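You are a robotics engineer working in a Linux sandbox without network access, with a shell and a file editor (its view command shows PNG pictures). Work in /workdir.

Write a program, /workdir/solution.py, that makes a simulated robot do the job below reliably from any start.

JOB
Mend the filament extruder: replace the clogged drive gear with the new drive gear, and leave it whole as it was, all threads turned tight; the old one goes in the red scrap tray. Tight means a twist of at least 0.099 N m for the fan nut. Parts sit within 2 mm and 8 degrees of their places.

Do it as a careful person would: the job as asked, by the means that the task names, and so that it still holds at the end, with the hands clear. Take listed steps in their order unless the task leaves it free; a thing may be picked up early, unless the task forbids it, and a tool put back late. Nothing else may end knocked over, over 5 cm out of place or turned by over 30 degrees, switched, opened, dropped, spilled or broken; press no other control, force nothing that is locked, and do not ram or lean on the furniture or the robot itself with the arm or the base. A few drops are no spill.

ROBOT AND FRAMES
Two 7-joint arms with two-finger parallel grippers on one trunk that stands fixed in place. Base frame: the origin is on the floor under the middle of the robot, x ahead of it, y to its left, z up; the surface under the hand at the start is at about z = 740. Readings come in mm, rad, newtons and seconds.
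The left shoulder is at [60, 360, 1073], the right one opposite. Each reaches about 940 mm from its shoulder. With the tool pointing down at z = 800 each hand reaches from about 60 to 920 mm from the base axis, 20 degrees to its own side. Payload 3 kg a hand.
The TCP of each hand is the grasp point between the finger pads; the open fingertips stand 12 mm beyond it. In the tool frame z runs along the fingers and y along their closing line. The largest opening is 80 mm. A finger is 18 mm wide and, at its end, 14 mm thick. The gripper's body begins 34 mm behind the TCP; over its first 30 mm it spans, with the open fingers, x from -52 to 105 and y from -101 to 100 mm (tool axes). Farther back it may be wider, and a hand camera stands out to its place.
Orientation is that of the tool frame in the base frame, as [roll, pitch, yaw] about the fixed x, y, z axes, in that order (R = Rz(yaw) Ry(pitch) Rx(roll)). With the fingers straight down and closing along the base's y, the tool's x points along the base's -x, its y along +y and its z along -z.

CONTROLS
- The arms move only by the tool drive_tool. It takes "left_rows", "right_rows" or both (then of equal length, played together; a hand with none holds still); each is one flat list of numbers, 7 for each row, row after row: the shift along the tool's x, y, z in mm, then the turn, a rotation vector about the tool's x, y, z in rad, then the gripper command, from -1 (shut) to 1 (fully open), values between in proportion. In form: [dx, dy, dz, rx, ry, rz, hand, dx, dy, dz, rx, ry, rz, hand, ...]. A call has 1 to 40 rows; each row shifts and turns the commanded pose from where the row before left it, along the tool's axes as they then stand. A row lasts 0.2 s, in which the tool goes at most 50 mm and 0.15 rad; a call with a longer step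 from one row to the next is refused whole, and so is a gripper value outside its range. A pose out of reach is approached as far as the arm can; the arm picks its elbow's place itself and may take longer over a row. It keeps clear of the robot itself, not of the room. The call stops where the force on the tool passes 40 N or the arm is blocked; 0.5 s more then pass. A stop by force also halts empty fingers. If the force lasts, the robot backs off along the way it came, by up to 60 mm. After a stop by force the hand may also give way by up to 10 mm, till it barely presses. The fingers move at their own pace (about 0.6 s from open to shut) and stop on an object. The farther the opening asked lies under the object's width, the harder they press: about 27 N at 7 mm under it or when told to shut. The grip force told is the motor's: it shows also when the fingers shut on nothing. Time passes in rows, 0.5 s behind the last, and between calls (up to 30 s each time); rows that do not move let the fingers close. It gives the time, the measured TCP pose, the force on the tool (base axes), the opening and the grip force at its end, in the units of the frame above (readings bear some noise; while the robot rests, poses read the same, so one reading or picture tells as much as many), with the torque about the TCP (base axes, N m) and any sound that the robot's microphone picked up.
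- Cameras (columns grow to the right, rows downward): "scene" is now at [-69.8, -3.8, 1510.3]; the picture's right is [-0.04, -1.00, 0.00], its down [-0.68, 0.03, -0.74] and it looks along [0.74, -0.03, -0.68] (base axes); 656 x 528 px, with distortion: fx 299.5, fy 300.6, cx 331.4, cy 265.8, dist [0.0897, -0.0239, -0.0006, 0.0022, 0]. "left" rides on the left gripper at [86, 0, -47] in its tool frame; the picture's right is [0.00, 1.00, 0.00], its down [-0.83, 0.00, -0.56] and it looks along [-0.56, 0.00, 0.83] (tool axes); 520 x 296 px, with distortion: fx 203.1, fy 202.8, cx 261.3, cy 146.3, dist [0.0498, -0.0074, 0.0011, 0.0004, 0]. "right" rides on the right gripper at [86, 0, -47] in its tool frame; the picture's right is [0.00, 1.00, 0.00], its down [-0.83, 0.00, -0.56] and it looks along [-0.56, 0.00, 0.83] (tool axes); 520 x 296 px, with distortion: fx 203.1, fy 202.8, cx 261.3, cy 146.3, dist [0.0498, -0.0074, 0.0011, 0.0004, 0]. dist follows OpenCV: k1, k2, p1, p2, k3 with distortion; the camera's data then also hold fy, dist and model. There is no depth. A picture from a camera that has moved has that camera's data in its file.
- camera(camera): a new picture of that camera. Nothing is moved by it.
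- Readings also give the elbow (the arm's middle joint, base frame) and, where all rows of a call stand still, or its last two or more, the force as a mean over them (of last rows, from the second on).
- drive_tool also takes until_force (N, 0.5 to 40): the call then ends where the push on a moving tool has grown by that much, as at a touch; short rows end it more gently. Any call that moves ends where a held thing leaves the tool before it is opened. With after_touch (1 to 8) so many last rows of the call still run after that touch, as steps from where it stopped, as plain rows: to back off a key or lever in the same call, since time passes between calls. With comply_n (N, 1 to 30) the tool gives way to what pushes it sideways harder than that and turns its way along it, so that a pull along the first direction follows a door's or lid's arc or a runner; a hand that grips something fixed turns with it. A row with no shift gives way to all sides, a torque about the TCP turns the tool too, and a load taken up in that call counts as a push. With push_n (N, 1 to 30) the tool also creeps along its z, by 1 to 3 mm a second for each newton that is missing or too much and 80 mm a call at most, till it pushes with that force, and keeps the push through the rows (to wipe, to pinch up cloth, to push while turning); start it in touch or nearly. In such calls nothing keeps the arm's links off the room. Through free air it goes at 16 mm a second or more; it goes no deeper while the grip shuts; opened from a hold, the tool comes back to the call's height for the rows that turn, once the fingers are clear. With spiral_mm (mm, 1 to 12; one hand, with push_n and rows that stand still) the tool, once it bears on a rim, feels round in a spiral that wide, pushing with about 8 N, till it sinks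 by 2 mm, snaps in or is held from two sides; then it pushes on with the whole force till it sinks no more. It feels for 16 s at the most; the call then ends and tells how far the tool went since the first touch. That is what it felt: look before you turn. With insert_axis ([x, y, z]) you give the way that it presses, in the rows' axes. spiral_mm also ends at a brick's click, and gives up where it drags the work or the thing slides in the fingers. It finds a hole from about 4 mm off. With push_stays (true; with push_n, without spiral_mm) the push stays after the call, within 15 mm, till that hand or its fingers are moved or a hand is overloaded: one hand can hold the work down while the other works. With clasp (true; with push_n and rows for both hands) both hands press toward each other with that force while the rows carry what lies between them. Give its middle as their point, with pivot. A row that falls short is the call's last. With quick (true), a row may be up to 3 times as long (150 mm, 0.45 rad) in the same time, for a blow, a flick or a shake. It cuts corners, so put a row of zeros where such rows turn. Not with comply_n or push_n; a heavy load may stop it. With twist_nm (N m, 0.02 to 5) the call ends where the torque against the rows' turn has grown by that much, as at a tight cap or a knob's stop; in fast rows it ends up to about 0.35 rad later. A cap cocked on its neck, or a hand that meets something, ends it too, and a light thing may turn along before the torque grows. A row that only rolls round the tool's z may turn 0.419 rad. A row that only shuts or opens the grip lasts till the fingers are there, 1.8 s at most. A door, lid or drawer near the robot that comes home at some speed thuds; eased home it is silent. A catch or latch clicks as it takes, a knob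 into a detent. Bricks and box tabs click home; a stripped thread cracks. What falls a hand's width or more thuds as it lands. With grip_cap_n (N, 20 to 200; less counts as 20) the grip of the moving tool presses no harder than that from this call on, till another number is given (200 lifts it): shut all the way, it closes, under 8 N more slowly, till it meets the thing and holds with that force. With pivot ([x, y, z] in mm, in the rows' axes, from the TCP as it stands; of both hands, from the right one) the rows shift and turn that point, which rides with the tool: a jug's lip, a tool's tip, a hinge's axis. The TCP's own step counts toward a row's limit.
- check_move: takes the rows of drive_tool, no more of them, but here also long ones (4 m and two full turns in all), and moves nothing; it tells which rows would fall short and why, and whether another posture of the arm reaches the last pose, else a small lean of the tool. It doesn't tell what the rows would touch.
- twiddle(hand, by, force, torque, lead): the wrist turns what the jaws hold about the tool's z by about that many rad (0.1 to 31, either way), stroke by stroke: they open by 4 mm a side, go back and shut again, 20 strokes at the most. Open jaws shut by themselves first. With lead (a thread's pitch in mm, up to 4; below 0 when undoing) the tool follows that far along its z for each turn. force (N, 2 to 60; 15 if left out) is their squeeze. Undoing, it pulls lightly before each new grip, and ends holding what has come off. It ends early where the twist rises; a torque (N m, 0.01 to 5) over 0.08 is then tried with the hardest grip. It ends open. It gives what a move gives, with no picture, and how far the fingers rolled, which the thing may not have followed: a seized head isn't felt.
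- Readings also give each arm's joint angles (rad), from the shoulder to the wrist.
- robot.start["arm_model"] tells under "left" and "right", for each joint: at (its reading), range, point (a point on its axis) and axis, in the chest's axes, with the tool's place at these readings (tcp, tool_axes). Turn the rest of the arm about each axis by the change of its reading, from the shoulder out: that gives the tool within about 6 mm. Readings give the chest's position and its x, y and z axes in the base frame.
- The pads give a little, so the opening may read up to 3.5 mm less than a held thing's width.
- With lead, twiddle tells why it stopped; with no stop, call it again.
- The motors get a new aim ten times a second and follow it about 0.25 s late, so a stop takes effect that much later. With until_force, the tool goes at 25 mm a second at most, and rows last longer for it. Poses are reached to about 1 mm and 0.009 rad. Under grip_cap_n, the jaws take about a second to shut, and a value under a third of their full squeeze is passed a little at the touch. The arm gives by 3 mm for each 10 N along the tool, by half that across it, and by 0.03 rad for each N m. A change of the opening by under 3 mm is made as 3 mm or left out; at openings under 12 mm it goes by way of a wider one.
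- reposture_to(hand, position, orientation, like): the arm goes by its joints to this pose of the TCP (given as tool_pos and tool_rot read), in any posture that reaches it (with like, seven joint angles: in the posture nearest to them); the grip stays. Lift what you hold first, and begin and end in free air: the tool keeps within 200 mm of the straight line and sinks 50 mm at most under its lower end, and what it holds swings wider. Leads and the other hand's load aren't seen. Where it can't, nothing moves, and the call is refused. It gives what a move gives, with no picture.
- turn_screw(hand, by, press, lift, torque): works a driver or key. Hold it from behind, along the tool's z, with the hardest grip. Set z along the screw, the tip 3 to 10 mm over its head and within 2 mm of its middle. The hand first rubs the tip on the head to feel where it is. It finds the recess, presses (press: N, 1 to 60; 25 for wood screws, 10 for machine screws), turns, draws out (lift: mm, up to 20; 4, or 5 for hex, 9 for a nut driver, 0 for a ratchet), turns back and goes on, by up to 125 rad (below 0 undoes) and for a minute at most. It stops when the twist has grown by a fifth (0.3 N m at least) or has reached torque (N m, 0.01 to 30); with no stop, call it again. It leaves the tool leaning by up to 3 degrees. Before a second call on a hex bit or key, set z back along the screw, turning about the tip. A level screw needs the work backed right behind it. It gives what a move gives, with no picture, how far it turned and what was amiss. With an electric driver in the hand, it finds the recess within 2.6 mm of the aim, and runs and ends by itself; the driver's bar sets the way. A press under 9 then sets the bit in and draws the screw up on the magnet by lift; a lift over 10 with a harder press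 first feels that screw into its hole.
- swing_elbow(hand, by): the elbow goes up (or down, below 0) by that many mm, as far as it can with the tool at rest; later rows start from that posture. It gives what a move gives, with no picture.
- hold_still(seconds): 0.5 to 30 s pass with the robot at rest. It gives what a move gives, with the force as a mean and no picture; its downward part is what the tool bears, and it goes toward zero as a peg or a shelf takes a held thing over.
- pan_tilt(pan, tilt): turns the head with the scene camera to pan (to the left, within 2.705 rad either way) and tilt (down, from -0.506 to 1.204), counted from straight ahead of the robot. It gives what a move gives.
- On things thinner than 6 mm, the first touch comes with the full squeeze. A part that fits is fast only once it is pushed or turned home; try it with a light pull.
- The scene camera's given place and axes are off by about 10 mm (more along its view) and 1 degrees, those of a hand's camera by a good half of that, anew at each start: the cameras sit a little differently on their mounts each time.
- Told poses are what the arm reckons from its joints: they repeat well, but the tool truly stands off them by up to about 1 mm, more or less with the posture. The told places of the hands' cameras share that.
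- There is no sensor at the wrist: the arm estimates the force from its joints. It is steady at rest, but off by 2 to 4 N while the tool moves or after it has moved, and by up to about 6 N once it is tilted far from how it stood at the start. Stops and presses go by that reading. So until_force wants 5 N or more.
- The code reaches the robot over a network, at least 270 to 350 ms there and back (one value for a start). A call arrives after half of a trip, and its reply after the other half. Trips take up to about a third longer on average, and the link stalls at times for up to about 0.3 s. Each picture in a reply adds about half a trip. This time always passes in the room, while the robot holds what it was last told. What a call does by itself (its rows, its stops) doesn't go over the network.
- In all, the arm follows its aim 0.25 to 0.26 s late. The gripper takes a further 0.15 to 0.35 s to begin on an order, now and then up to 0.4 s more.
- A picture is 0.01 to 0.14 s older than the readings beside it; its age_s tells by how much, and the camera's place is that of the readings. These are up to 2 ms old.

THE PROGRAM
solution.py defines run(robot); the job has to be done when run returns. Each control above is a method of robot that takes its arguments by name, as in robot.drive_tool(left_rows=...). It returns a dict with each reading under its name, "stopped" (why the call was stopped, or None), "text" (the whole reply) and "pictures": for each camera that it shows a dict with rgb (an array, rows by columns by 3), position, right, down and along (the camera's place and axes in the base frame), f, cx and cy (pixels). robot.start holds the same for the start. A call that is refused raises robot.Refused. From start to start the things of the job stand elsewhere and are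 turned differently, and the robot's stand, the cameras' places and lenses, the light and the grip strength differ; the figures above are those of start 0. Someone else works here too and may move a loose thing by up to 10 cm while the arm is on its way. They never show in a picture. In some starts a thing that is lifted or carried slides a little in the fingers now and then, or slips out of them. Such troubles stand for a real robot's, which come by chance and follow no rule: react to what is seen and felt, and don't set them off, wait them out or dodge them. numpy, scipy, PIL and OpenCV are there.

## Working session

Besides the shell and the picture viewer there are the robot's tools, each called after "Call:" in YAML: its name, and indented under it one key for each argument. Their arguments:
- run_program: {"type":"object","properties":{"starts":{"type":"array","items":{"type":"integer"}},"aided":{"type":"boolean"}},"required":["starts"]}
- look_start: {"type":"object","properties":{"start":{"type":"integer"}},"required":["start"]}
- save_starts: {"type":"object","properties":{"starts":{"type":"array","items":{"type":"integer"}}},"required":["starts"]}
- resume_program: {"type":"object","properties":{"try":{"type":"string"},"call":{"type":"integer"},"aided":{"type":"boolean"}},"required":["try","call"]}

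Start 0 reads:
time: 0.0
left_tool_pos: [497.1, 251.2, 1121.2]
left_tool_rot: [-3.142, 0.0, 3.141]
left_contact_force: [0.1, 0.0, 0.0]
left_torque: [-0.01, 0.01, 0.0]
left_finger_gap: 80.0
left_grip_force: 0.0
left_joint angles: [0.113, -0.332, 0.119, 2.292, 0.042, 1.18, 0.209]
left_elbow: [34.0, 352.8, 1398.1]
right_tool_pos: [544.5, -98.1, 1113.4]
right_tool_rot: [3.142, 0.0, -3.14]
right_contact_force: [-0.1, 0.0, -0.3]
right_torque: [-0.01, -0.02, -0.01]
right_finger_gap: 80.0
right_grip_force: 0.0
right_joint angles: [0.368, -0.019, 0.126, 1.983, 0.002, 1.18, 0.492]
right_elbow: [127.0, -323.0, 1391.0]
chest position: [-0.1, 0.2, 1073.0]
chest axes: [[1.0, 0.0, 0.0], [0.0, 1.0, 0.0], [0.0, 0.0, 1.0]]
head pan, tilt: [-0.042, 0.742]
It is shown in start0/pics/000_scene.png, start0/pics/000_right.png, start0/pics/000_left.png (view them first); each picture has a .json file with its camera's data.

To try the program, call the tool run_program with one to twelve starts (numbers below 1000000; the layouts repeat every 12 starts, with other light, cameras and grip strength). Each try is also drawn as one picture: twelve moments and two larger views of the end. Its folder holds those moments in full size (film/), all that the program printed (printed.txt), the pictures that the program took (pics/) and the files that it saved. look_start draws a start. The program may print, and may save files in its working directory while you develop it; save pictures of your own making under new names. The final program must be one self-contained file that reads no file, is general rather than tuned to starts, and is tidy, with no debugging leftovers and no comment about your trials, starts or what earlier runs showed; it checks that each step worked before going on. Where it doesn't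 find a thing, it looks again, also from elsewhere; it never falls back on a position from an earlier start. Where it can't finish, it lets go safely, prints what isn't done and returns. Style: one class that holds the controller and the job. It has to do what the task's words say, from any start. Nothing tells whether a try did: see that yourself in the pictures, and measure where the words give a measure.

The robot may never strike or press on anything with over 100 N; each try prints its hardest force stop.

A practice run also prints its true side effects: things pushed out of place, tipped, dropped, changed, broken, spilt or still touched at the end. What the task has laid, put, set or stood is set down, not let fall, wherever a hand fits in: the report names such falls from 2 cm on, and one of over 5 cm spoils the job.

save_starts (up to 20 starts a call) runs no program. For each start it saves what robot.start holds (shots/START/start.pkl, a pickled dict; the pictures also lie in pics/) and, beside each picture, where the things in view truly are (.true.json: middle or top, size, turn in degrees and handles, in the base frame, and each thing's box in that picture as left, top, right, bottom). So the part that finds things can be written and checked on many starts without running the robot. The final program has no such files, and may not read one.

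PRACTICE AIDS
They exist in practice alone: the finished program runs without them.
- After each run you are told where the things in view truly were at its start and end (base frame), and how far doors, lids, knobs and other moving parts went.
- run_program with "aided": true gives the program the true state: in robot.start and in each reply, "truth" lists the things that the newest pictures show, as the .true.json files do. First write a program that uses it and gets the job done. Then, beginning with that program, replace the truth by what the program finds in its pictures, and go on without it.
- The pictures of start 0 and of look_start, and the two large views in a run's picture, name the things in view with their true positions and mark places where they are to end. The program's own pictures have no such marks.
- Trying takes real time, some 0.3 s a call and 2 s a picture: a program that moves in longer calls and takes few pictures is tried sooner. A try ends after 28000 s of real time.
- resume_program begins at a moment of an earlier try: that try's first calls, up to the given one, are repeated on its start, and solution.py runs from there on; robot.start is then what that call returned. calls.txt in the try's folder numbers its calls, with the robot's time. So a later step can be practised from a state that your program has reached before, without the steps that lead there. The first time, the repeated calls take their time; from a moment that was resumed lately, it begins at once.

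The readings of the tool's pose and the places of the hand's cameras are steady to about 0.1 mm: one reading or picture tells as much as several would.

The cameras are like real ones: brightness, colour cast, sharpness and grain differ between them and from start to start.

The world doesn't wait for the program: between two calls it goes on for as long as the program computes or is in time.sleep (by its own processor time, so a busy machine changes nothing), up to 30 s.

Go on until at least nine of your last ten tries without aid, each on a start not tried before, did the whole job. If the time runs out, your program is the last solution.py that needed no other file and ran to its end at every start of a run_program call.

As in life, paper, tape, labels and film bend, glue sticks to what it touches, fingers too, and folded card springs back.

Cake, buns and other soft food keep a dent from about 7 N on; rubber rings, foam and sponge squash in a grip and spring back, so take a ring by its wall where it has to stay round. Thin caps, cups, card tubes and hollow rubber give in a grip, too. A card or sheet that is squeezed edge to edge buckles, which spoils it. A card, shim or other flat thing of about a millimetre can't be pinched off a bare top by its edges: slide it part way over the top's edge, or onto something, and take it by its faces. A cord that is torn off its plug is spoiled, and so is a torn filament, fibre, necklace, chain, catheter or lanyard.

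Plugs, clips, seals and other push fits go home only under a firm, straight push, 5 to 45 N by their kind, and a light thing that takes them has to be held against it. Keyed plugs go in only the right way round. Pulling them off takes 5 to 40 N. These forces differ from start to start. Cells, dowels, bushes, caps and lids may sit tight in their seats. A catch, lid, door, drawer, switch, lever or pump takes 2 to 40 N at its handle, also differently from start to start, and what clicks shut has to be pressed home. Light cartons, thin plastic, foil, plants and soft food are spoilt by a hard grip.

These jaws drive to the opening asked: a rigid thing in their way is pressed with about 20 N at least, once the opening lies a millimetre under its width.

```bash
cd /workdir; ls -laR . | head -50; cat start0/pics/*.json; nproc; free -g; python3 -V
```

```text
.:
total 16
drwxr-xr-x  4 agent agent 4096 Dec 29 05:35 .
drwxr-xr-x 22 root  root  4096 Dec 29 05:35 ..
drwxr-xr-x  2 agent agent 4096 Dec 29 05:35 pics
drwxr-xr-x  3 agent agent 4096 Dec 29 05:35 start0

./pics:
total 8
drwxr-xr-x 2 agent agent 4096 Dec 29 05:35 .
drwxr-xr-x 4 agent agent 4096 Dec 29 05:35 ..

./start0:
total 12
drwxr-xr-x 3 agent agent 4096 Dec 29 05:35 .
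drwxr-xr-x 4 agent agent 4096 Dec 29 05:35 ..
drwxr-xr-x 2 agent agent 4096 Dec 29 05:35 pics

./start0/pics:
total 976
drwxr-xr-x 2 agent agent   4096 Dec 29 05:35 .
drwxr-xr-x 3 agent agent   4096 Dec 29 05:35 ..
-rw-r--r-- 1 agent agent    273 Jan  1  1970 000_left.json
-rw-r--r-- 1 agent agent 219544 Jan  1  1970 000_left.png
-rw-r--r-- 1 agent agent    273 Jan  1  1970 000_right.json
-rw-r--r-- 1 agent agent 181075 Jan  1  1970 000_right.png
-rw-r--r-- 1 agent agent    274 Jan  1  1970 000_scene.json
-rw-r--r-- 1 agent agent 570355 Jan  1  1970 000_scene.png
{"position": [411.7, 250.7, 1168.3], "right": [0.0008, 1.0, -0.0004], "down": [0.8278, -0.0004, 0.5611], "along": [0.5611, -0.0008, -0.8278], "f": 203.1, "cx": 261.3, "cy": 146.3, "fy": 202.8, "dist": [0.0498, -0.0074, 0.0011, 0.0004, 0], "model": "radial", "age_s": 0.086}{"position": [457.8, -97.5, 1160.8], "right": [-0.0008, 1.0, -0.0011], "down": [0.8283, 0.0013, 0.5603], "along": [0.5603, -0.0004, -0.8283], "f": 203.1, "cx": 261.3, "cy": 146.3, "fy": 202.8, "dist": [0.0498, -0.0074, 0.0011, 0.0004, 0], "model": "radial", "age_s": 0.092}{"position": [-69.8, -3.8, 1510.3], "right": [-0.0411, -0.9992, 0.0], "down": [-0.6753, 0.0278, -0.737], "along": [0.7364, -0.0303, -0.6759], "f": 299.5, "cx": 331.4, "cy": 265.8, "fy": 300.6, "dist": [0.0897, -0.0239, -0.0006, 0.0022, 0], "model": "radial", "age_s": 0.087}2
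               total        used        free      shared  buff/cache   available
Mem:               3           0           3           0           0           3
Swap:              0           0           0
Python 3.13.15
```

View /workdir/start0/pics/000_scene.png

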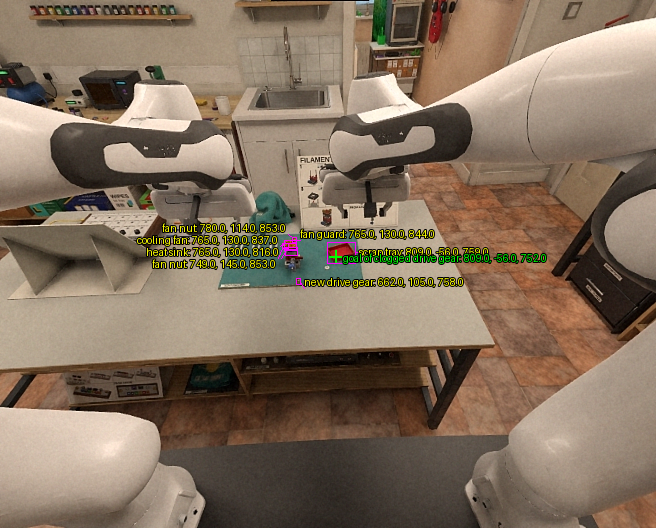

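View /workdir/start0/pics/000_right.png

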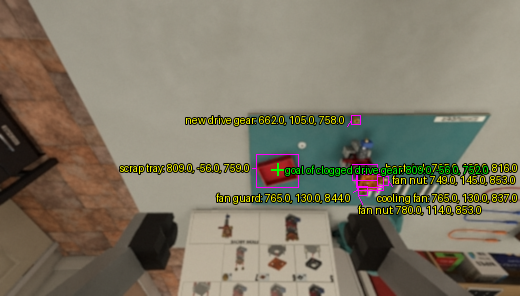

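View /workdir/start0/pics/000_left.png

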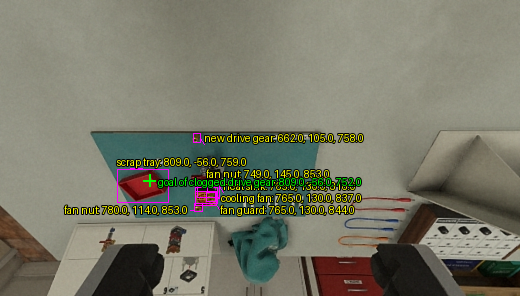

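Call:
save_starts:
  starts: [0,1,2,3,4,5,6,7,8,9,10,11]

```text
shots/0: start.pkl, pics/000_scene.true.json, pics/000_right.true.json, pics/000_left.true.json
shots/1: start.pkl, pics/000_scene.true.json, pics/000_right.true.json, pics/000_left.true.json
shots/2: start.pkl, pics/000_scene.true.json, pics/000_right.true.json, pics/000_left.true.json
shots/3: start.pkl, pics/000_scene.true.json, pics/000_right.true.json, pics/000_left.true.json
shots/4: start.pkl, pics/000_scene.true.json, pics/000_right.true.json, pics/000_left.true.json
shots/5: start.pkl, pics/000_scene.true.json, pics/000_right.true.json, pics/000_left.true.json
shots/6: start.pkl, pics/000_scene.true.json, pics/000_right.true.json, pics/000_left.true.json
shots/7: start.pkl, pics/000_scene.true.json, pics/000_right.true.json, pics/000_left.true.json
shots/8: start.pkl, pics/000_scene.true.json, pics/000_right.true.json, pics/000_left.true.json
shots/9: start.pkl, pics/000_scene.true.json, pics/000_right.true.json, pics/000_left.true.json
shots/10: start.pkl, pics/000_scene.true.json, pics/000_right.true.json, pics/000_left.true.json
shots/11: start.pkl, pics/000_scene.true.json, pics/000_right.true.json, pics/000_left.true.json
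```

```bash
cd /workdir; ls -R shots/0; cat shots/0/pics/000_scene.true.json; echo; cat shots/0/pics/000_right.true.json; echo; python3 -c "
import pickle
d=pickle.load(open('shots/0/start.pkl','rb'))
for k,v in d.items():
    if k=='pictures':
        for c,p in v.items(): print(c,{a:(b if a!='rgb' else b.shape) for a,b in p.items()})
    else: print(k,':',v)
"; pip list 2>/dev/null; which gcc g++ cc clang
```

```text
shots/0:
pics
start.pkl

shots/0/pics:
000_left.json
000_left.png
000_left.true.json
000_right.json
000_right.png
000_right.true.json
000_scene.json
000_scene.png
000_scene.true.json
{"time_s": 0.0, "things": [{"name": "new drive gear", "centre": [662.0, 105.0, 758.0], "size": [12.0, 12.0, 21.0], "yaw": -27.0, "tilt": 0, "foot_top_z": [748.0, 769.0], "box": [296, 278, 300, 284]}, {"name": "heat sink", "centre": [765.0, 130.0, 816.0], "size": [40.0, 40.0, 11.0], "yaw": -90.0, "tilt": 0, "foot_top_z": [811.0, 822.0], "box": [285, 247, 297, 255]}, {"name": "cooling fan", "centre": [765.0, 130.0, 837.0], "size": [40.0, 40.0, 10.0], "yaw": -90.0, "tilt": 0, "foot_top_z": [832.0, 842.0], "box": [284, 243, 296, 250]}, {"name": "fan guard", "centre": [765.0, 130.0, 844.0], "size": [40.0, 40.0, 5.0], "yaw": -90.0, "tilt": 0, "foot_top_z": [842.0, 847.0], "box": [284, 240, 296, 249]}, {"name": "fan nut", "centre": [780.0, 114.0, 853.0], "size": [16.0, 16.0, 13.0], "yaw": -90.0, "tilt": 0, "foot_top_z": [847.0, 860.0], "box": [292, 237, 296, 242]}, {"name": "fan nut", "centre": [749.0, 145.0, 853.0], "size": [16.0, 16.0, 13.0], "yaw": -90.0, "tilt": 0, "foot_top_z": [847.0, 860.0], "box": [282, 243, 288, 248]}, {"name": "red scrap tray", "top": [809.0, -56.0, 752.0], "size": [82.0, 62.0], "yaw": 110.0}, {"name": "scrap tray", "centre": [809.0, -56.0, 759.0], "size":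 [90.0, 70.0, 22.0], "yaw": 110.0, "tilt": 0, "foot_top_z": [748.0, 770.0], "box": [327, 242, 355, 263]}]}
{"time_s": 0.0, "things": [{"name": "new drive gear", "centre": [662.0, 105.0, 758.0], "size": [12.0, 12.0, 21.0], "yaw": -27.0, "tilt": 0, "foot_top_z": [748.0, 769.0], "box": [351, 115, 360, 124]}, {"name": "heat sink", "centre": [765.0, 130.0, 816.0], "size": [40.0, 40.0, 11.0], "yaw": -90.0, "tilt": 0, "foot_top_z": [811.0, 822.0], "box": [352, 164, 377, 180]}, {"name": "cooling fan", "centre": [765.0, 130.0, 837.0], "size": [40.0, 40.0, 10.0], "yaw": -90.0, "tilt": 0, "foot_top_z": [832.0, 842.0], "box": [356, 171, 383, 187]}, {"name": "fan guard", "centre": [765.0, 130.0, 844.0], "size": [40.0, 40.0, 5.0], "yaw": -90.0, "tilt": 0, "foot_top_z": [842.0, 847.0], "box": [357, 174, 383, 190]}, {"name": "fan nut", "centre": [780.0, 114.0, 853.0], "size": [16.0, 16.0, 13.0], "yaw": -90.0, "tilt": 0, "foot_top_z": [847.0, 860.0], "box": [358, 186, 367, 195]}, {"name": "fan nut", "centre": [749.0, 145.0, 853.0], "size": [16.0, 16.0, 13.0], "yaw": -90.0, "tilt": 0, "foot_top_z": [847.0, 860.0], "box": [377, 176, 388, 185]}, {"name": "red scrap tray", "top": [809.0, -56.0, 752.0], "size": [82.0, 62.0], "yaw": 110.0}, {"name": "scrap tray", "centre": [809.0, -56.0, 759.0], "size": [90.0, 70.0, 22.0], "yaw": 110.0, "tilt": 0, "foot_top_z": [748.0, 770.0], "box": [256, 154, 298, 187]}]}
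stopped : None
text : time: 0.0
left_tool_pos: [497.1, 251.2, 1121.2]
left_tool_rot: [-3.142, 0.0, 3.141]
left_contact_force: [0.1, 0.0, 0.0]
left_torque: [-0.01, 0.01, 0.0]
left_finger_gap: 80.0
left_grip_force: 0.0
left_joint angles: [0.113, -0.332, 0.119, 2.292, 0.042, 1.18, 0.209]
left_elbow: [34.0, 352.8, 1398.1]
right_tool_pos: [544.5, -98.1, 1113.4]
right_tool_rot: [3.142, 0.0, -3.14]
right_contact_force: [-0.1, 0.0, -0.3]
right_torque: [-0.01, -0.02, -0.01]
right_finger_gap: 80.0
right_grip_force: 0.0
right_joint angles: [0.368, -0.019, 0.126, 1.983, 0.002, 1.18, 0.492]
right_elbow: [127.0, -323.0, 1391.0]
chest position: [-0.1, 0.2, 1073.0]
chest axes: [[1.0, 0.0, 0.0], [0.0, 1.0, 0.0], [0.0, 0.0, 1.0]]
head pan, tilt: [-0.042, 0.742]
time : 0.0
left_tool_pos : [497.1, 251.2, 1121.2]
left_tool_rot : [-3.142, 0.0, 3.141]
left_contact_force : [0.1, 0.0, 0.0]
left_torque : [-0.01, 0.01, 0.0]
left_finger_gap : 80.0
left_grip_force : 0.0
left_joint angles : [0.113, -0.332, 0.119, 2.292, 0.042, 1.18, 0.209]
left_elbow : [34.0, 352.8, 1398.1]
right_tool_pos : [544.5, -98.1, 1113.4]
right_tool_rot : [3.142, 0.0, -3.14]
right_contact_force : [-0.1, 0.0, -0.3]
right_torque : [-0.01, -0.02, -0.01]
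right_finger_gap : 80.0
right_grip_force : 0.0
right_joint angles : [0.368, -0.019, 0.126, 1.983, 0.002, 1.18, 0.492]
right_elbow : [127.0, -323.0, 1391.0]
chest position : [-0.1, 0.2, 1073.0]
chest axes : [[1.0, 0.0, 0.0], [0.0, 1.0, 0.0], [0.0, 0.0, 1.0]]
head pan, tilt : [-0.042, 0.742]
scene {'position': array([ -69.8,   -3.8, 1510.3]), 'right': array([-0.0411, -0.9992,  0.    ]), 'down': array([-0.6753,  0.0278, -0.737 ]), 'along': array([ 0.7364, -0.0303, -0.6759]), 'f': 299.5, 'cx': 331.4, 'cy': 265.8, 'fy': 300.6, 'dist': array([ 0.0897, -0.0239, -0.0006,  0.0022,  0.    ]), 'model': 'radial', 'age_s': 0.087, 'rgb': (528, 656, 3)}
right {'position': array([ 457.8,  -97.5, 1160.8]), 'right': array([-8.0e-04,  1.0e+00, -1.1e-03]), 'down': array([0.8283, 0.0013, 0.5603]), 'along': array([ 5.603e-01, -4.000e-04, -8.283e-01]), 'f': 203.1, 'cx': 261.3, 'cy': 146.3, 'fy': 202.8, 'dist': array([ 0.0498, -0.0074,  0.0011,  0.0004,  0.    ]), 'model': 'radial', 'age_s': 0.092, 'rgb': (296, 520, 3)}
left {'position': array([ 411.7,  250.7, 1168.3]), 'right': array([ 8.e-04,  1.e+00, -4.e-04]), 'down': array([ 8.278e-01, -4.000e-04,  5.611e-01]), 'along': array([ 5.611e-01, -8.000e-04, -8.278e-01]), 'f': 203.1, 'cx': 261.3, 'cy': 146.3, 'fy': 202.8, 'dist': array([ 0.0498, -0.0074,  0.0011,  0.0004,  0.    ]), 'model': 'radial', 'age_s': 0.086, 'rgb': (296, 520, 3)}
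arm_model : {'left': {'at': [0.11275, -0.33179, 0.11886, 2.29179, 0.04136, 1.17932, 0.20909], 'range': [[-2.86234, 2.86234], [-1.72788, 1.72788], [-2.86234, 2.86234], [0.10472, 3.03687], [-2.86234, 2.86234], [-0.57596, 3.12414], [-3.64774, 2.07694]], 'point': [[60.0, 360.0, 0.0], [60.0, 360.0, 0.0], [-42.3, 371.6, 298.8], [33.6, 353.2, 325.4], [410.9, 269.5, 255.3], [410.9, 269.5, 255.3], [497.0, 251.3, 148.3]], 'axis': [[0.0, 0.0, -1.0], [0.1125, 0.9936, 0.0], [0.3237, -0.0367, -0.9454], [0.2231, 0.974, 0.0386], [-0.9044, 0.192, 0.3812], [0.2078, 0.9782, 0.0004], [-0.0005, -0.0003, 1.0]], 'slides': [False, False, False, False, False, False, False], 'tcp': [497.0, 251.3, 48.3], 'tool_axes': [[-1.0, 0.0003, -0.0005], [0.0003, 1.0, 0.0003], [0.0005, 0.0003, -1.0]]}, 'right': {'at': [0.36914, -0.01972, 0.12566, 1.98182, 0.00244, 1.18002, 0.49253], 'range': [[-2.86234, 2.86234], [-1.72788, 1.72788], [-2.86234, 2.86234], [0.10472, 3.03687], [-2.86234, 2.86234], [-0.57596, 3.12414], [-3.64774, 2.07694]], 'point': [[60.0, -360.0, 0.0], [60.0, -360.0, 0.0], [54.2, -362.3, 315.9], [126.8, -323.1, 317.6], [466.9, -139.8, 247.3], [466.9, -139.8, 247.3], [544.4, -98.1, 140.3]], 'axis': [[0.0, 0.0, 1.0], [-0.3608, 0.9326, 0.0], [-0.0185, -0.0071, 0.9998], [-0.4747, 0.8801, -0.0025], [0.814, 0.438, -0.3815], [-0.4739, 0.8806, -0.0002], [-0.0005, -0.0005, -1.0]], 'slides': [False, False, False, False, False, False, False], 'tcp': [544.3, -98.2, 40.3], 'tool_axes': [[-1.0, -0.0012, 0.0005], [-0.0012, 1.0, -0.0005], [-0.0005, -0.0005, -1.0]]}}which: no gcc in (/usr/local/sbin:/usr/local/bin:/usr/sbin:/usr/bin:/sbin:/bin)
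which: no g++ in (/usr/local/sbin:/usr/local/bin:/usr/sbin:/usr/bin:/sbin:/bin)
which: no cc in (/usr/local/sbin:/usr/local/bin:/usr/sbin:/usr/bin:/sbin:/bin)
which: no clang in (/usr/local/sbin:/usr/local/bin:/usr/sbin:/usr/bin:/sbin:/bin)
```

```bash
cd /workdir; python3 -c "
import json
for s in range(12):
    print('---',s)
    seen={}
    for c in ['scene','left','right']:
        t=json.load(open(f'shots/{s}/pics/000_{c}.true.json'))
        if c=='scene': print(json.dumps(t)[:1500])
"
```

```text
--- 0
{"time_s": 0.0, "things": [{"name": "new drive gear", "centre": [662.0, 105.0, 758.0], "size": [12.0, 12.0, 21.0], "yaw": -27.0, "tilt": 0, "foot_top_z": [748.0, 769.0], "box": [296, 278, 300, 284]}, {"name": "heat sink", "centre": [765.0, 130.0, 816.0], "size": [40.0, 40.0, 11.0], "yaw": -90.0, "tilt": 0, "foot_top_z": [811.0, 822.0], "box": [285, 247, 297, 255]}, {"name": "cooling fan", "centre": [765.0, 130.0, 837.0], "size": [40.0, 40.0, 10.0], "yaw": -90.0, "tilt": 0, "foot_top_z": [832.0, 842.0], "box": [284, 243, 296, 250]}, {"name": "fan guard", "centre": [765.0, 130.0, 844.0], "size": [40.0, 40.0, 5.0], "yaw": -90.0, "tilt": 0, "foot_top_z": [842.0, 847.0], "box": [284, 240, 296, 249]}, {"name": "fan nut", "centre": [780.0, 114.0, 853.0], "size": [16.0, 16.0, 13.0], "yaw": -90.0, "tilt": 0, "foot_top_z": [847.0, 860.0], "box": [292, 237, 296, 242]}, {"name": "fan nut", "centre": [749.0, 145.0, 853.0], "size": [16.0, 16.0, 13.0], "yaw": -90.0, "tilt": 0, "foot_top_z": [847.0, 860.0], "box": [282, 243, 288, 248]}, {"name": "red scrap tray", "top": [809.0, -56.0, 752.0], "size": [82.0, 62.0], "yaw": 110.0}, {"name": "scrap tray", "centre": [809.0, -56.0, 759.0], "size": [90.0, 70.0, 22.0], "yaw": 110.0, "tilt": 0, "foot_top_z": [748.0, 770.0], "box": [327, 242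, 355, 263]}]}
--- 1
{"time_s": 0.0, "things": [{"name": "new drive gear", "centre": [735.0, 122.0, 758.0], "size": [12.0, 12.0, 21.0], "yaw": 157.0, "tilt": 0, "foot_top_z": [748.0, 769.0]}, {"name": "heat sink", "centre": [765.0, 30.0, 816.0], "size": [40.0, 40.0, 11.0], "yaw": -90.0, "tilt": 0, "foot_top_z": [811.0, 822.0], "box": [319, 261, 329, 265]}, {"name": "nylon spacer", "centre": [780.0, 14.0, 827.0], "size": [12.0, 12.0, 10.0], "yaw": -90.0, "tilt": 0, "foot_top_z": [822.0, 832.0]}, {"name": "nylon spacer", "centre": [749.0, 45.0, 827.0], "size": [12.0, 12.0, 10.0], "yaw": -90.0, "tilt": 0, "foot_top_z": [822.0, 832.0]}, {"name": "cooling fan", "centre": [765.0, 30.0, 837.0], "size": [40.0, 40.0, 10.0], "yaw": -90.0, "tilt": 0, "foot_top_z": [832.0, 842.0]}, {"name": "fan guard", "centre": [765.0, 30.0, 844.0], "size": [40.0, 40.0, 5.0], "yaw": -90.0, "tilt": 0, "foot_top_z": [842.0, 847.0], "box": [319, 253, 329, 260]}, {"name": "fan nut", "centre": [780.0, 14.0, 853.0], "size": [16.0, 16.0, 13.0], "yaw": -90.0, "tilt": 0, "foot_top_z": [847.0, 860.0]}, {"name": "fan nut", "centre": [749.0, 45.0, 853.0], "size": [16.0, 16.0, 13.0], "yaw": -90.0, "tilt": 0, "foot_top_z": [847.0, 860.0]}, {"name": "red scrap tray", "top": [769.0, -177.0, 752.0], "size": [82.0, 62.0], "yaw": -134.0}, {"name": "scrap tray", "centre": [769.0, -177.0, 759.0], "size": [90.0, 70.0, 22.0], "yaw": -134.0, "tilt": 0, "foot_top_z": [748.0, 770.0], "box": [358, 260, 384, 280]}, {"name": "extruder motor", "centre"
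--- 2
{"time_s": 0.0, "things": [{"name": "new drive gear", "centre": [616.0, -11.0, 758.0], "size": [12.0, 12.0, 21.0], "yaw": -48.0, "tilt": 0, "foot_top_z": [748.0, 769.0]}, {"name": "heat sink", "centre": [715.0, -20.0, 816.0], "size": [40.0, 40.0, 11.0], "yaw": -90.0, "tilt": 0, "foot_top_z": [811.0, 822.0], "box": [263, 253, 272, 259]}, {"name": "nylon spacer", "centre": [730.0, -36.0, 827.0], "size": [12.0, 12.0, 10.0], "yaw": -90.0, "tilt": 0, "foot_top_z": [822.0, 832.0]}, {"name": "nylon spacer", "centre": [699.0, -5.0, 827.0], "size": [12.0, 12.0, 10.0], "yaw": -90.0, "tilt": 0, "foot_top_z": [822.0, 832.0]}, {"name": "cooling fan", "centre": [715.0, -20.0, 837.0], "size": [40.0, 40.0, 10.0], "yaw": -90.0, "tilt": 0, "foot_top_z": [832.0, 842.0], "box": [261, 247, 272, 255]}, {"name": "fan guard", "centre": [715.0, -20.0, 844.0], "size": [40.0, 40.0, 5.0], "yaw": -90.0, "tilt": 0, "foot_top_z": [842.0, 847.0], "box": [260, 245, 271, 253]}, {"name": "fan nut", "centre": [730.0, -36.0, 853.0], "size": [16.0, 16.0, 13.0], "yaw": -90.0, "tilt": 0, "foot_top_z": [847.0, 860.0]}, {"name": "fan nut", "centre": [699.0, -5.0, 853.0], "size": [16.0, 16.0, 13.0], "yaw": -90.0, "tilt": 0, "foot_top_z": [847.0, 860.0]}, {"name": "red scrap tray", "top": [706.0, -225.0, 752.0], "size": [82.0, 62.0], "yaw": -152.0}, {"name": "scrap tray", "centre": [706.0, -225.0, 759.0], "size": [90.0, 70.0, 22.0], "yaw": -152.0, "tilt": 0, "foot_top_z": [748.0, 770.0], "box": [302, 244, 326, 263]}, {
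--- 3
{"time_s": 0.0, "things": [{"name": "new drive gear", "centre": [664.0, -64.0, 758.0], "size": [12.0, 12.0, 21.0], "yaw": -164.0, "tilt": 0, "foot_top_z": [748.0, 769.0]}, {"name": "heat sink", "centre": [715.0, 30.0, 816.0], "size": [40.0, 40.0, 11.0], "yaw": -90.0, "tilt": 0, "foot_top_z": [811.0, 822.0], "box": [316, 260, 326, 264]}, {"name": "nylon spacer", "centre": [730.0, 14.0, 827.0], "size": [12.0, 12.0, 10.0], "yaw": -90.0, "tilt": 0, "foot_top_z": [822.0, 832.0]}, {"name": "nylon spacer", "centre": [699.0, 45.0, 827.0], "size": [12.0, 12.0, 10.0], "yaw": -90.0, "tilt": 0, "foot_top_z": [822.0, 832.0]}, {"name": "cooling fan", "centre": [715.0, 30.0, 837.0], "size": [40.0, 40.0, 10.0], "yaw": -90.0, "tilt": 0, "foot_top_z": [832.0, 842.0]}, {"name": "fan guard", "centre": [715.0, 30.0, 844.0], "size": [40.0, 40.0, 5.0], "yaw": -90.0, "tilt": 0, "foot_top_z": [842.0, 847.0], "box": [316, 251, 326, 259]}, {"name": "fan nut", "centre": [730.0, 14.0, 853.0], "size": [16.0, 16.0, 13.0], "yaw": -90.0, "tilt": 0, "foot_top_z": [847.0, 860.0]}, {"name": "fan nut", "centre": [699.0, 45.0, 853.0], "size": [16.0, 16.0, 13.0], "yaw": -90.0, "tilt": 0, "foot_top_z": [847.0, 860.0]}, {"name": "red scrap tray", "top": [746.0, -99.0, 752.0], "size": [82.0, 62.0], "yaw": -125.0}, {"name": "scrap tray", "centre": [746.0, -99.0, 759.0], "size": [90.0, 70.0, 22.0], "yaw": -125.0, "tilt": 0, "foot_top_z": [748.0, 770.0], "box": [338, 254, 364, 274]}, {"name": "extruder motor", "centre":
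--- 4
{"time_s": 0.0, "things": [{"name": "new drive gear", "centre": [566.0, -12.0, 758.0], "size": [12.0, 12.0, 21.0], "yaw": -110.0, "tilt": 0, "foot_top_z": [748.0, 769.0]}, {"name": "heat sink", "centre": [665.0, 130.0, 816.0], "size": [40.0, 40.0, 11.0], "yaw": -90.0, "tilt": 0, "foot_top_z": [811.0, 822.0], "box": [308, 249, 319, 256]}, {"name": "nylon spacer", "centre": [680.0, 114.0, 827.0], "size": [12.0, 12.0, 10.0], "yaw": -90.0, "tilt": 0, "foot_top_z": [822.0, 832.0]}, {"name": "nylon spacer", "centre": [649.0, 145.0, 827.0], "size": [12.0, 12.0, 10.0], "yaw": -90.0, "tilt": 0, "foot_top_z": [822.0, 832.0]}, {"name": "cooling fan", "centre": [665.0, 130.0, 837.0], "size": [40.0, 40.0, 10.0], "yaw": -90.0, "tilt": 0, "foot_top_z": [832.0, 842.0], "box": [307, 243, 319, 252]}, {"name": "fan guard", "centre": [665.0, 130.0, 844.0], "size": [40.0, 40.0, 5.0], "yaw": -90.0, "tilt": 0, "foot_top_z": [842.0, 847.0], "box": [307, 242, 318, 250]}, {"name": "fan nut", "centre": [680.0, 114.0, 853.0], "size": [16.0, 16.0, 13.0], "yaw": -90.0, "tilt": 0, "foot_top_z": [847.0, 860.0]}, {"name": "fan nut", "centre": [649.0, 145.0, 853.0], "size": [16.0, 16.0, 13.0], "yaw": -90.0, "tilt": 0, "foot_top_z": [847.0, 860.0], "box": [306, 244, 311, 249]}, {"name": "red scrap tray", "top": [664.0, -77.0, 752.0], "size": [82.0, 62.0], "yaw": 52.0}, {"name": "extruder motor", "centre": [640.0, 119.0, 801.0], "size": [64.0, 104.0, 106.0], "yaw": -90.0, "tilt": 0, "foot_top_z": [748.0, 854.0]
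--- 5
{"time_s": 0.0, "things": [{"name": "new drive gear", "centre": [648.0, -102.0, 758.0], "size": [12.0, 12.0, 21.0], "yaw": 151.0, "tilt": 0, "foot_top_z": [748.0, 769.0], "box": [338, 279, 341, 286]}, {"name": "heat sink", "centre": [715.0, 80.0, 816.0], "size": [40.0, 40.0, 11.0], "yaw": -90.0, "tilt": 0, "foot_top_z": [811.0, 822.0], "box": [280, 257, 292, 266]}, {"name": "nylon spacer", "centre": [730.0, 64.0, 827.0], "size": [12.0, 12.0, 10.0], "yaw": -90.0, "tilt": 0, "foot_top_z": [822.0, 832.0]}, {"name": "nylon spacer", "centre": [699.0, 95.0, 827.0], "size": [12.0, 12.0, 10.0], "yaw": -90.0, "tilt": 0, "foot_top_z": [822.0, 832.0]}, {"name": "cooling fan", "centre": [715.0, 80.0, 837.0], "size": [40.0, 40.0, 10.0], "yaw": -90.0, "tilt": 0, "foot_top_z": [832.0, 842.0], "box": [279, 253, 292, 261]}, {"name": "fan guard", "centre": [715.0, 80.0, 844.0], "size": [40.0, 40.0, 5.0], "yaw": -90.0, "tilt": 0, "foot_top_z": [842.0, 847.0], "box": [278, 250, 291, 259]}, {"name": "fan nut", "centre": [730.0, 64.0, 853.0], "size": [16.0, 16.0, 13.0], "yaw": -90.0, "tilt": 0, "foot_top_z": [847.0, 860.0], "box": [287, 247, 292, 252]}, {"name": "fan nut", "centre": [699.0, 95.0, 853.0], "size": [16.0, 16.0, 13.0], "yaw": -90.0, "tilt": 0, "foot_top_z": [847.0, 860.0], "box": [277, 253, 282, 258]}, {"name": "red scrap tray", "top": [785.0, -100.0, 752.0], "size": [82.0, 62.0], "yaw": -90.0}, {"name": "extruder motor", "centre": [690.0, 69.0, 801.0], "size": [64.0, 104.0, 106.0], "
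--- 6
{"time_s": 0.0, "things": [{"name": "new drive gear", "centre": [620.0, -147.0, 758.0], "size": [12.0, 12.0, 21.0], "yaw": 153.0, "tilt": 0, "foot_top_z": [748.0, 769.0]}, {"name": "heat sink", "centre": [715.0, 30.0, 816.0], "size": [40.0, 40.0, 11.0], "yaw": -90.0, "tilt": 0, "foot_top_z": [811.0, 822.0], "box": [302, 267, 311, 271]}, {"name": "nylon spacer", "centre": [730.0, 14.0, 827.0], "size": [12.0, 12.0, 10.0], "yaw": -90.0, "tilt": 0, "foot_top_z": [822.0, 832.0]}, {"name": "nylon spacer", "centre": [699.0, 45.0, 827.0], "size": [12.0, 12.0, 10.0], "yaw": -90.0, "tilt": 0, "foot_top_z": [822.0, 832.0]}, {"name": "cooling fan", "centre": [715.0, 30.0, 837.0], "size": [40.0, 40.0, 10.0], "yaw": -90.0, "tilt": 0, "foot_top_z": [832.0, 842.0], "box": [302, 260, 311, 267]}, {"name": "fan guard", "centre": [715.0, 30.0, 844.0], "size": [40.0, 40.0, 5.0], "yaw": -90.0, "tilt": 0, "foot_top_z": [842.0, 847.0], "box": [301, 258, 311, 266]}, {"name": "fan nut", "centre": [730.0, 14.0, 853.0], "size": [16.0, 16.0, 13.0], "yaw": -90.0, "tilt": 0, "foot_top_z": [847.0, 860.0]}, {"name": "fan nut", "centre": [699.0, 45.0, 853.0], "size": [16.0, 16.0, 13.0], "yaw": -90.0, "tilt": 0, "foot_top_z": [847.0, 860.0]}, {"name": "red scrap tray", "top": [825.0, 21.0, 752.0], "size": [82.0, 62.0], "yaw": -65.0}, {"name": "extruder motor", "centre": [690.0, 19.0, 801.0], "size": [64.0, 104.0, 106.0], "yaw": -90.0, "tilt": 0, "foot_top_z": [748.0, 854.0], "box": [301, 267, 317, 284]}, {"nam
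--- 7
{"time_s": 0.0, "things": [{"name": "new drive gear", "centre": [674.0, -184.0, 758.0], "size": [12.0, 12.0, 21.0], "yaw": -147.0, "tilt": 0, "foot_top_z": [748.0, 769.0], "box": [360, 251, 364, 258]}, {"name": "heat sink", "centre": [715.0, 30.0, 816.0], "size": [40.0, 40.0, 11.0], "yaw": -90.0, "tilt": 0, "foot_top_z": [811.0, 822.0], "box": [290, 235, 303, 244]}, {"name": "nylon spacer", "centre": [699.0, 45.0, 827.0], "size": [12.0, 12.0, 10.0], "yaw": -90.0, "tilt": 0, "foot_top_z": [822.0, 832.0]}, {"name": "cooling fan", "centre": [715.0, 30.0, 837.0], "size": [40.0, 40.0, 10.0], "yaw": -90.0, "tilt": 0, "foot_top_z": [832.0, 842.0], "box": [290, 229, 302, 239]}, {"name": "fan guard", "centre": [715.0, 30.0, 844.0], "size": [40.0, 40.0, 5.0], "yaw": -90.0, "tilt": 0, "foot_top_z": [842.0, 847.0], "box": [289, 227, 302, 236]}, {"name": "fan nut", "centre": [730.0, 14.0, 853.0], "size": [16.0, 16.0, 13.0], "yaw": -90.0, "tilt": 0, "foot_top_z": [847.0, 860.0], "box": [297, 222, 303, 228]}, {"name": "fan nut", "centre": [699.0, 45.0, 853.0], "size": [16.0, 16.0, 13.0], "yaw": -90.0, "tilt": 0, "foot_top_z": [847.0, 860.0], "box": [287, 229, 293, 235]}, {"name": "red scrap tray", "top": [785.0, -150.0, 752.0], "size": [82.0, 62.0], "yaw": -90.0}, {"name": "extruder motor", "centre": [690.0, 19.0, 801.0], "size": [64.0, 104.0, 106.0], "yaw": -90.0, "tilt": 0, "foot_top_z": [748.0, 854.0], "box": [290, 240, 311, 260]}]}
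--- 8
{"time_s": 0.0, "things": [{"name": "new drive gear", "centre": [659.0, 100.0, 758.0], "size": [12.0, 12.0, 21.0], "yaw": -73.0, "tilt": 0, "foot_top_z": [748.0, 769.0], "box": [348, 310, 351, 317]}, {"name": "heat sink", "centre": [715.0, 30.0, 816.0], "size": [40.0, 40.0, 11.0], "yaw": -90.0, "tilt": 0, "foot_top_z": [811.0, 822.0], "box": [366, 294, 378, 299]}, {"name": "nylon spacer", "centre": [730.0, 14.0, 827.0], "size": [12.0, 12.0, 10.0], "yaw": -90.0, "tilt": 0, "foot_top_z": [822.0, 832.0]}, {"name": "nylon spacer", "centre": [699.0, 45.0, 827.0], "size": [12.0, 12.0, 10.0], "yaw": -90.0, "tilt": 0, "foot_top_z": [822.0, 832.0]}, {"name": "cooling fan", "centre": [715.0, 30.0, 837.0], "size": [40.0, 40.0, 10.0], "yaw": -90.0, "tilt": 0, "foot_top_z": [832.0, 842.0], "box": [366, 287, 378, 295]}, {"name": "fan guard", "centre": [715.0, 30.0, 844.0], "size": [40.0, 40.0, 5.0], "yaw": -90.0, "tilt": 0, "foot_top_z": [842.0, 847.0], "box": [367, 283, 379, 293]}, {"name": "fan nut", "centre": [730.0, 14.0, 853.0], "size": [16.0, 16.0, 13.0], "yaw": -90.0, "tilt": 0, "foot_top_z": [847.0, 860.0], "box": [375, 280, 381, 286]}, {"name": "fan nut", "centre": [699.0, 45.0, 853.0], "size": [16.0, 16.0, 13.0], "yaw": -90.0, "tilt": 0, "foot_top_z": [847.0, 860.0], "box": [366, 285, 371, 290]}, {"name": "red scrap tray", "top": [794.0, -92.0, 752.0], "size": [82.0, 62.0], "yaw": 70.0}, {"name": "scrap tray", "centre": [794.0, -92.0, 759.0], "size": [90.0, 70.0, 22.0], "yaw": 70
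--- 9
{"time_s": 0.0, "things": [{"name": "new drive gear", "centre": [621.0, -3.0, 758.0], "size": [12.0, 12.0, 21.0], "yaw": 160.0, "tilt": 0, "foot_top_z": [748.0, 769.0], "box": [342, 284, 346, 291]}, {"name": "heat sink", "centre": [715.0, 130.0, 816.0], "size": [40.0, 40.0, 11.0], "yaw": -90.0, "tilt": 0, "foot_top_z": [811.0, 822.0], "box": [302, 251, 315, 260]}, {"name": "nylon spacer", "centre": [730.0, 114.0, 827.0], "size": [12.0, 12.0, 10.0], "yaw": -90.0, "tilt": 0, "foot_top_z": [822.0, 832.0]}, {"name": "nylon spacer", "centre": [699.0, 145.0, 827.0], "size": [12.0, 12.0, 10.0], "yaw": -90.0, "tilt": 0, "foot_top_z": [822.0, 832.0]}, {"name": "cooling fan", "centre": [715.0, 130.0, 837.0], "size": [40.0, 40.0, 10.0], "yaw": -90.0, "tilt": 0, "foot_top_z": [832.0, 842.0], "box": [302, 246, 315, 255]}, {"name": "fan guard", "centre": [715.0, 130.0, 844.0], "size": [40.0, 40.0, 5.0], "yaw": -90.0, "tilt": 0, "foot_top_z": [842.0, 847.0], "box": [301, 243, 314, 253]}, {"name": "fan nut", "centre": [730.0, 114.0, 853.0], "size": [16.0, 16.0, 13.0], "yaw": -90.0, "tilt": 0, "foot_top_z": [847.0, 860.0], "box": [311, 241, 315, 246]}, {"name": "fan nut", "centre": [699.0, 145.0, 853.0], "size": [16.0, 16.0, 13.0], "yaw": -90.0, "tilt": 0, "foot_top_z": [847.0, 860.0], "box": [300, 246, 305, 251]}, {"name": "red scrap tray", "top": [736.0, -22.0, 752.0], "size": [82.0, 62.0], "yaw": 92.0}, {"name": "extruder motor", "centre": [690.0, 119.0, 801.0], "size": [64.0, 104.0, 106.0
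--- 10
{"time_s": 0.0, "things": [{"name": "new drive gear", "centre": [566.0, -53.0, 758.0], "size": [12.0, 12.0, 21.0], "yaw": -118.0, "tilt": 0, "foot_top_z": [748.0, 769.0], "box": [320, 293, 324, 301]}, {"name": "heat sink", "centre": [665.0, 30.0, 816.0], "size": [40.0, 40.0, 11.0], "yaw": -90.0, "tilt": 0, "foot_top_z": [811.0, 822.0], "box": [286, 260, 298, 270]}, {"name": "nylon spacer", "centre": [680.0, 14.0, 827.0], "size": [12.0, 12.0, 10.0], "yaw": -90.0, "tilt": 0, "foot_top_z": [822.0, 832.0]}, {"name": "nylon spacer", "centre": [649.0, 45.0, 827.0], "size": [12.0, 12.0, 10.0], "yaw": -90.0, "tilt": 0, "foot_top_z": [822.0, 832.0]}, {"name": "cooling fan", "centre": [665.0, 30.0, 837.0], "size": [40.0, 40.0, 10.0], "yaw": -90.0, "tilt": 0, "foot_top_z": [832.0, 842.0], "box": [285, 255, 298, 266]}, {"name": "fan guard", "centre": [665.0, 30.0, 844.0], "size": [40.0, 40.0, 5.0], "yaw": -90.0, "tilt": 0, "foot_top_z": [842.0, 847.0], "box": [284, 253, 297, 263]}, {"name": "fan nut", "centre": [680.0, 14.0, 853.0], "size": [16.0, 16.0, 13.0], "yaw": -90.0, "tilt": 0, "foot_top_z": [847.0, 860.0], "box": [293, 249, 298, 254]}, {"name": "fan nut", "centre": [649.0, 45.0, 853.0], "size": [16.0, 16.0, 13.0], "yaw": -90.0, "tilt": 0, "foot_top_z": [847.0, 860.0], "box": [283, 256, 288, 262]}, {"name": "clogged drive gear", "centre": [665.0, 30.0, 799.0], "size": [12.0, 12.0, 21.0], "yaw": -90.0, "tilt": 0, "foot_top_z": [788.0, 809.0]}, {"name": "red scrap tray", "top": [727
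--- 11
{"time_s": 0.0, "things": [{"name": "new drive gear", "centre": [637.0, 73.0, 758.0], "size": [12.0, 12.0, 21.0], "yaw": -43.0, "tilt": 0, "foot_top_z": [748.0, 769.0], "box": [319, 271, 322, 277]}, {"name": "heat sink", "centre": [715.0, 180.0, 816.0], "size": [40.0, 40.0, 11.0], "yaw": -90.0, "tilt": 0, "foot_top_z": [811.0, 822.0], "box": [288, 246, 299, 253]}, {"name": "nylon spacer", "centre": [730.0, 164.0, 827.0], "size": [12.0, 12.0, 10.0], "yaw": -90.0, "tilt": 0, "foot_top_z": [822.0, 832.0]}, {"name": "nylon spacer", "centre": [699.0, 195.0, 827.0], "size": [12.0, 12.0, 10.0], "yaw": -90.0, "tilt": 0, "foot_top_z": [822.0, 832.0]}, {"name": "cooling fan", "centre": [715.0, 180.0, 837.0], "size": [40.0, 40.0, 10.0], "yaw": -90.0, "tilt": 0, "foot_top_z": [832.0, 842.0], "box": [287, 241, 298, 249]}, {"name": "fan guard", "centre": [715.0, 180.0, 844.0], "size": [40.0, 40.0, 5.0], "yaw": -90.0, "tilt": 0, "foot_top_z": [842.0, 847.0], "box": [287, 239, 298, 247]}, {"name": "fan nut", "centre": [730.0, 164.0, 853.0], "size": [16.0, 16.0, 13.0], "yaw": -90.0, "tilt": 0, "foot_top_z": [847.0, 860.0], "box": [295, 236, 299, 240]}, {"name": "fan nut", "centre": [699.0, 195.0, 853.0], "size": [16.0, 16.0, 13.0], "yaw": -90.0, "tilt": 0, "foot_top_z": [847.0, 860.0], "box": [285, 241, 290, 246]}, {"name": "red scrap tray", "top": [744.0, -21.0, 752.0], "size": [82.0, 62.0], "yaw": -45.0}, {"name": "scrap tray", "centre": [744.0, -21.0, 759.0], "size": [90.0, 70.0, 22.0], "y
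```

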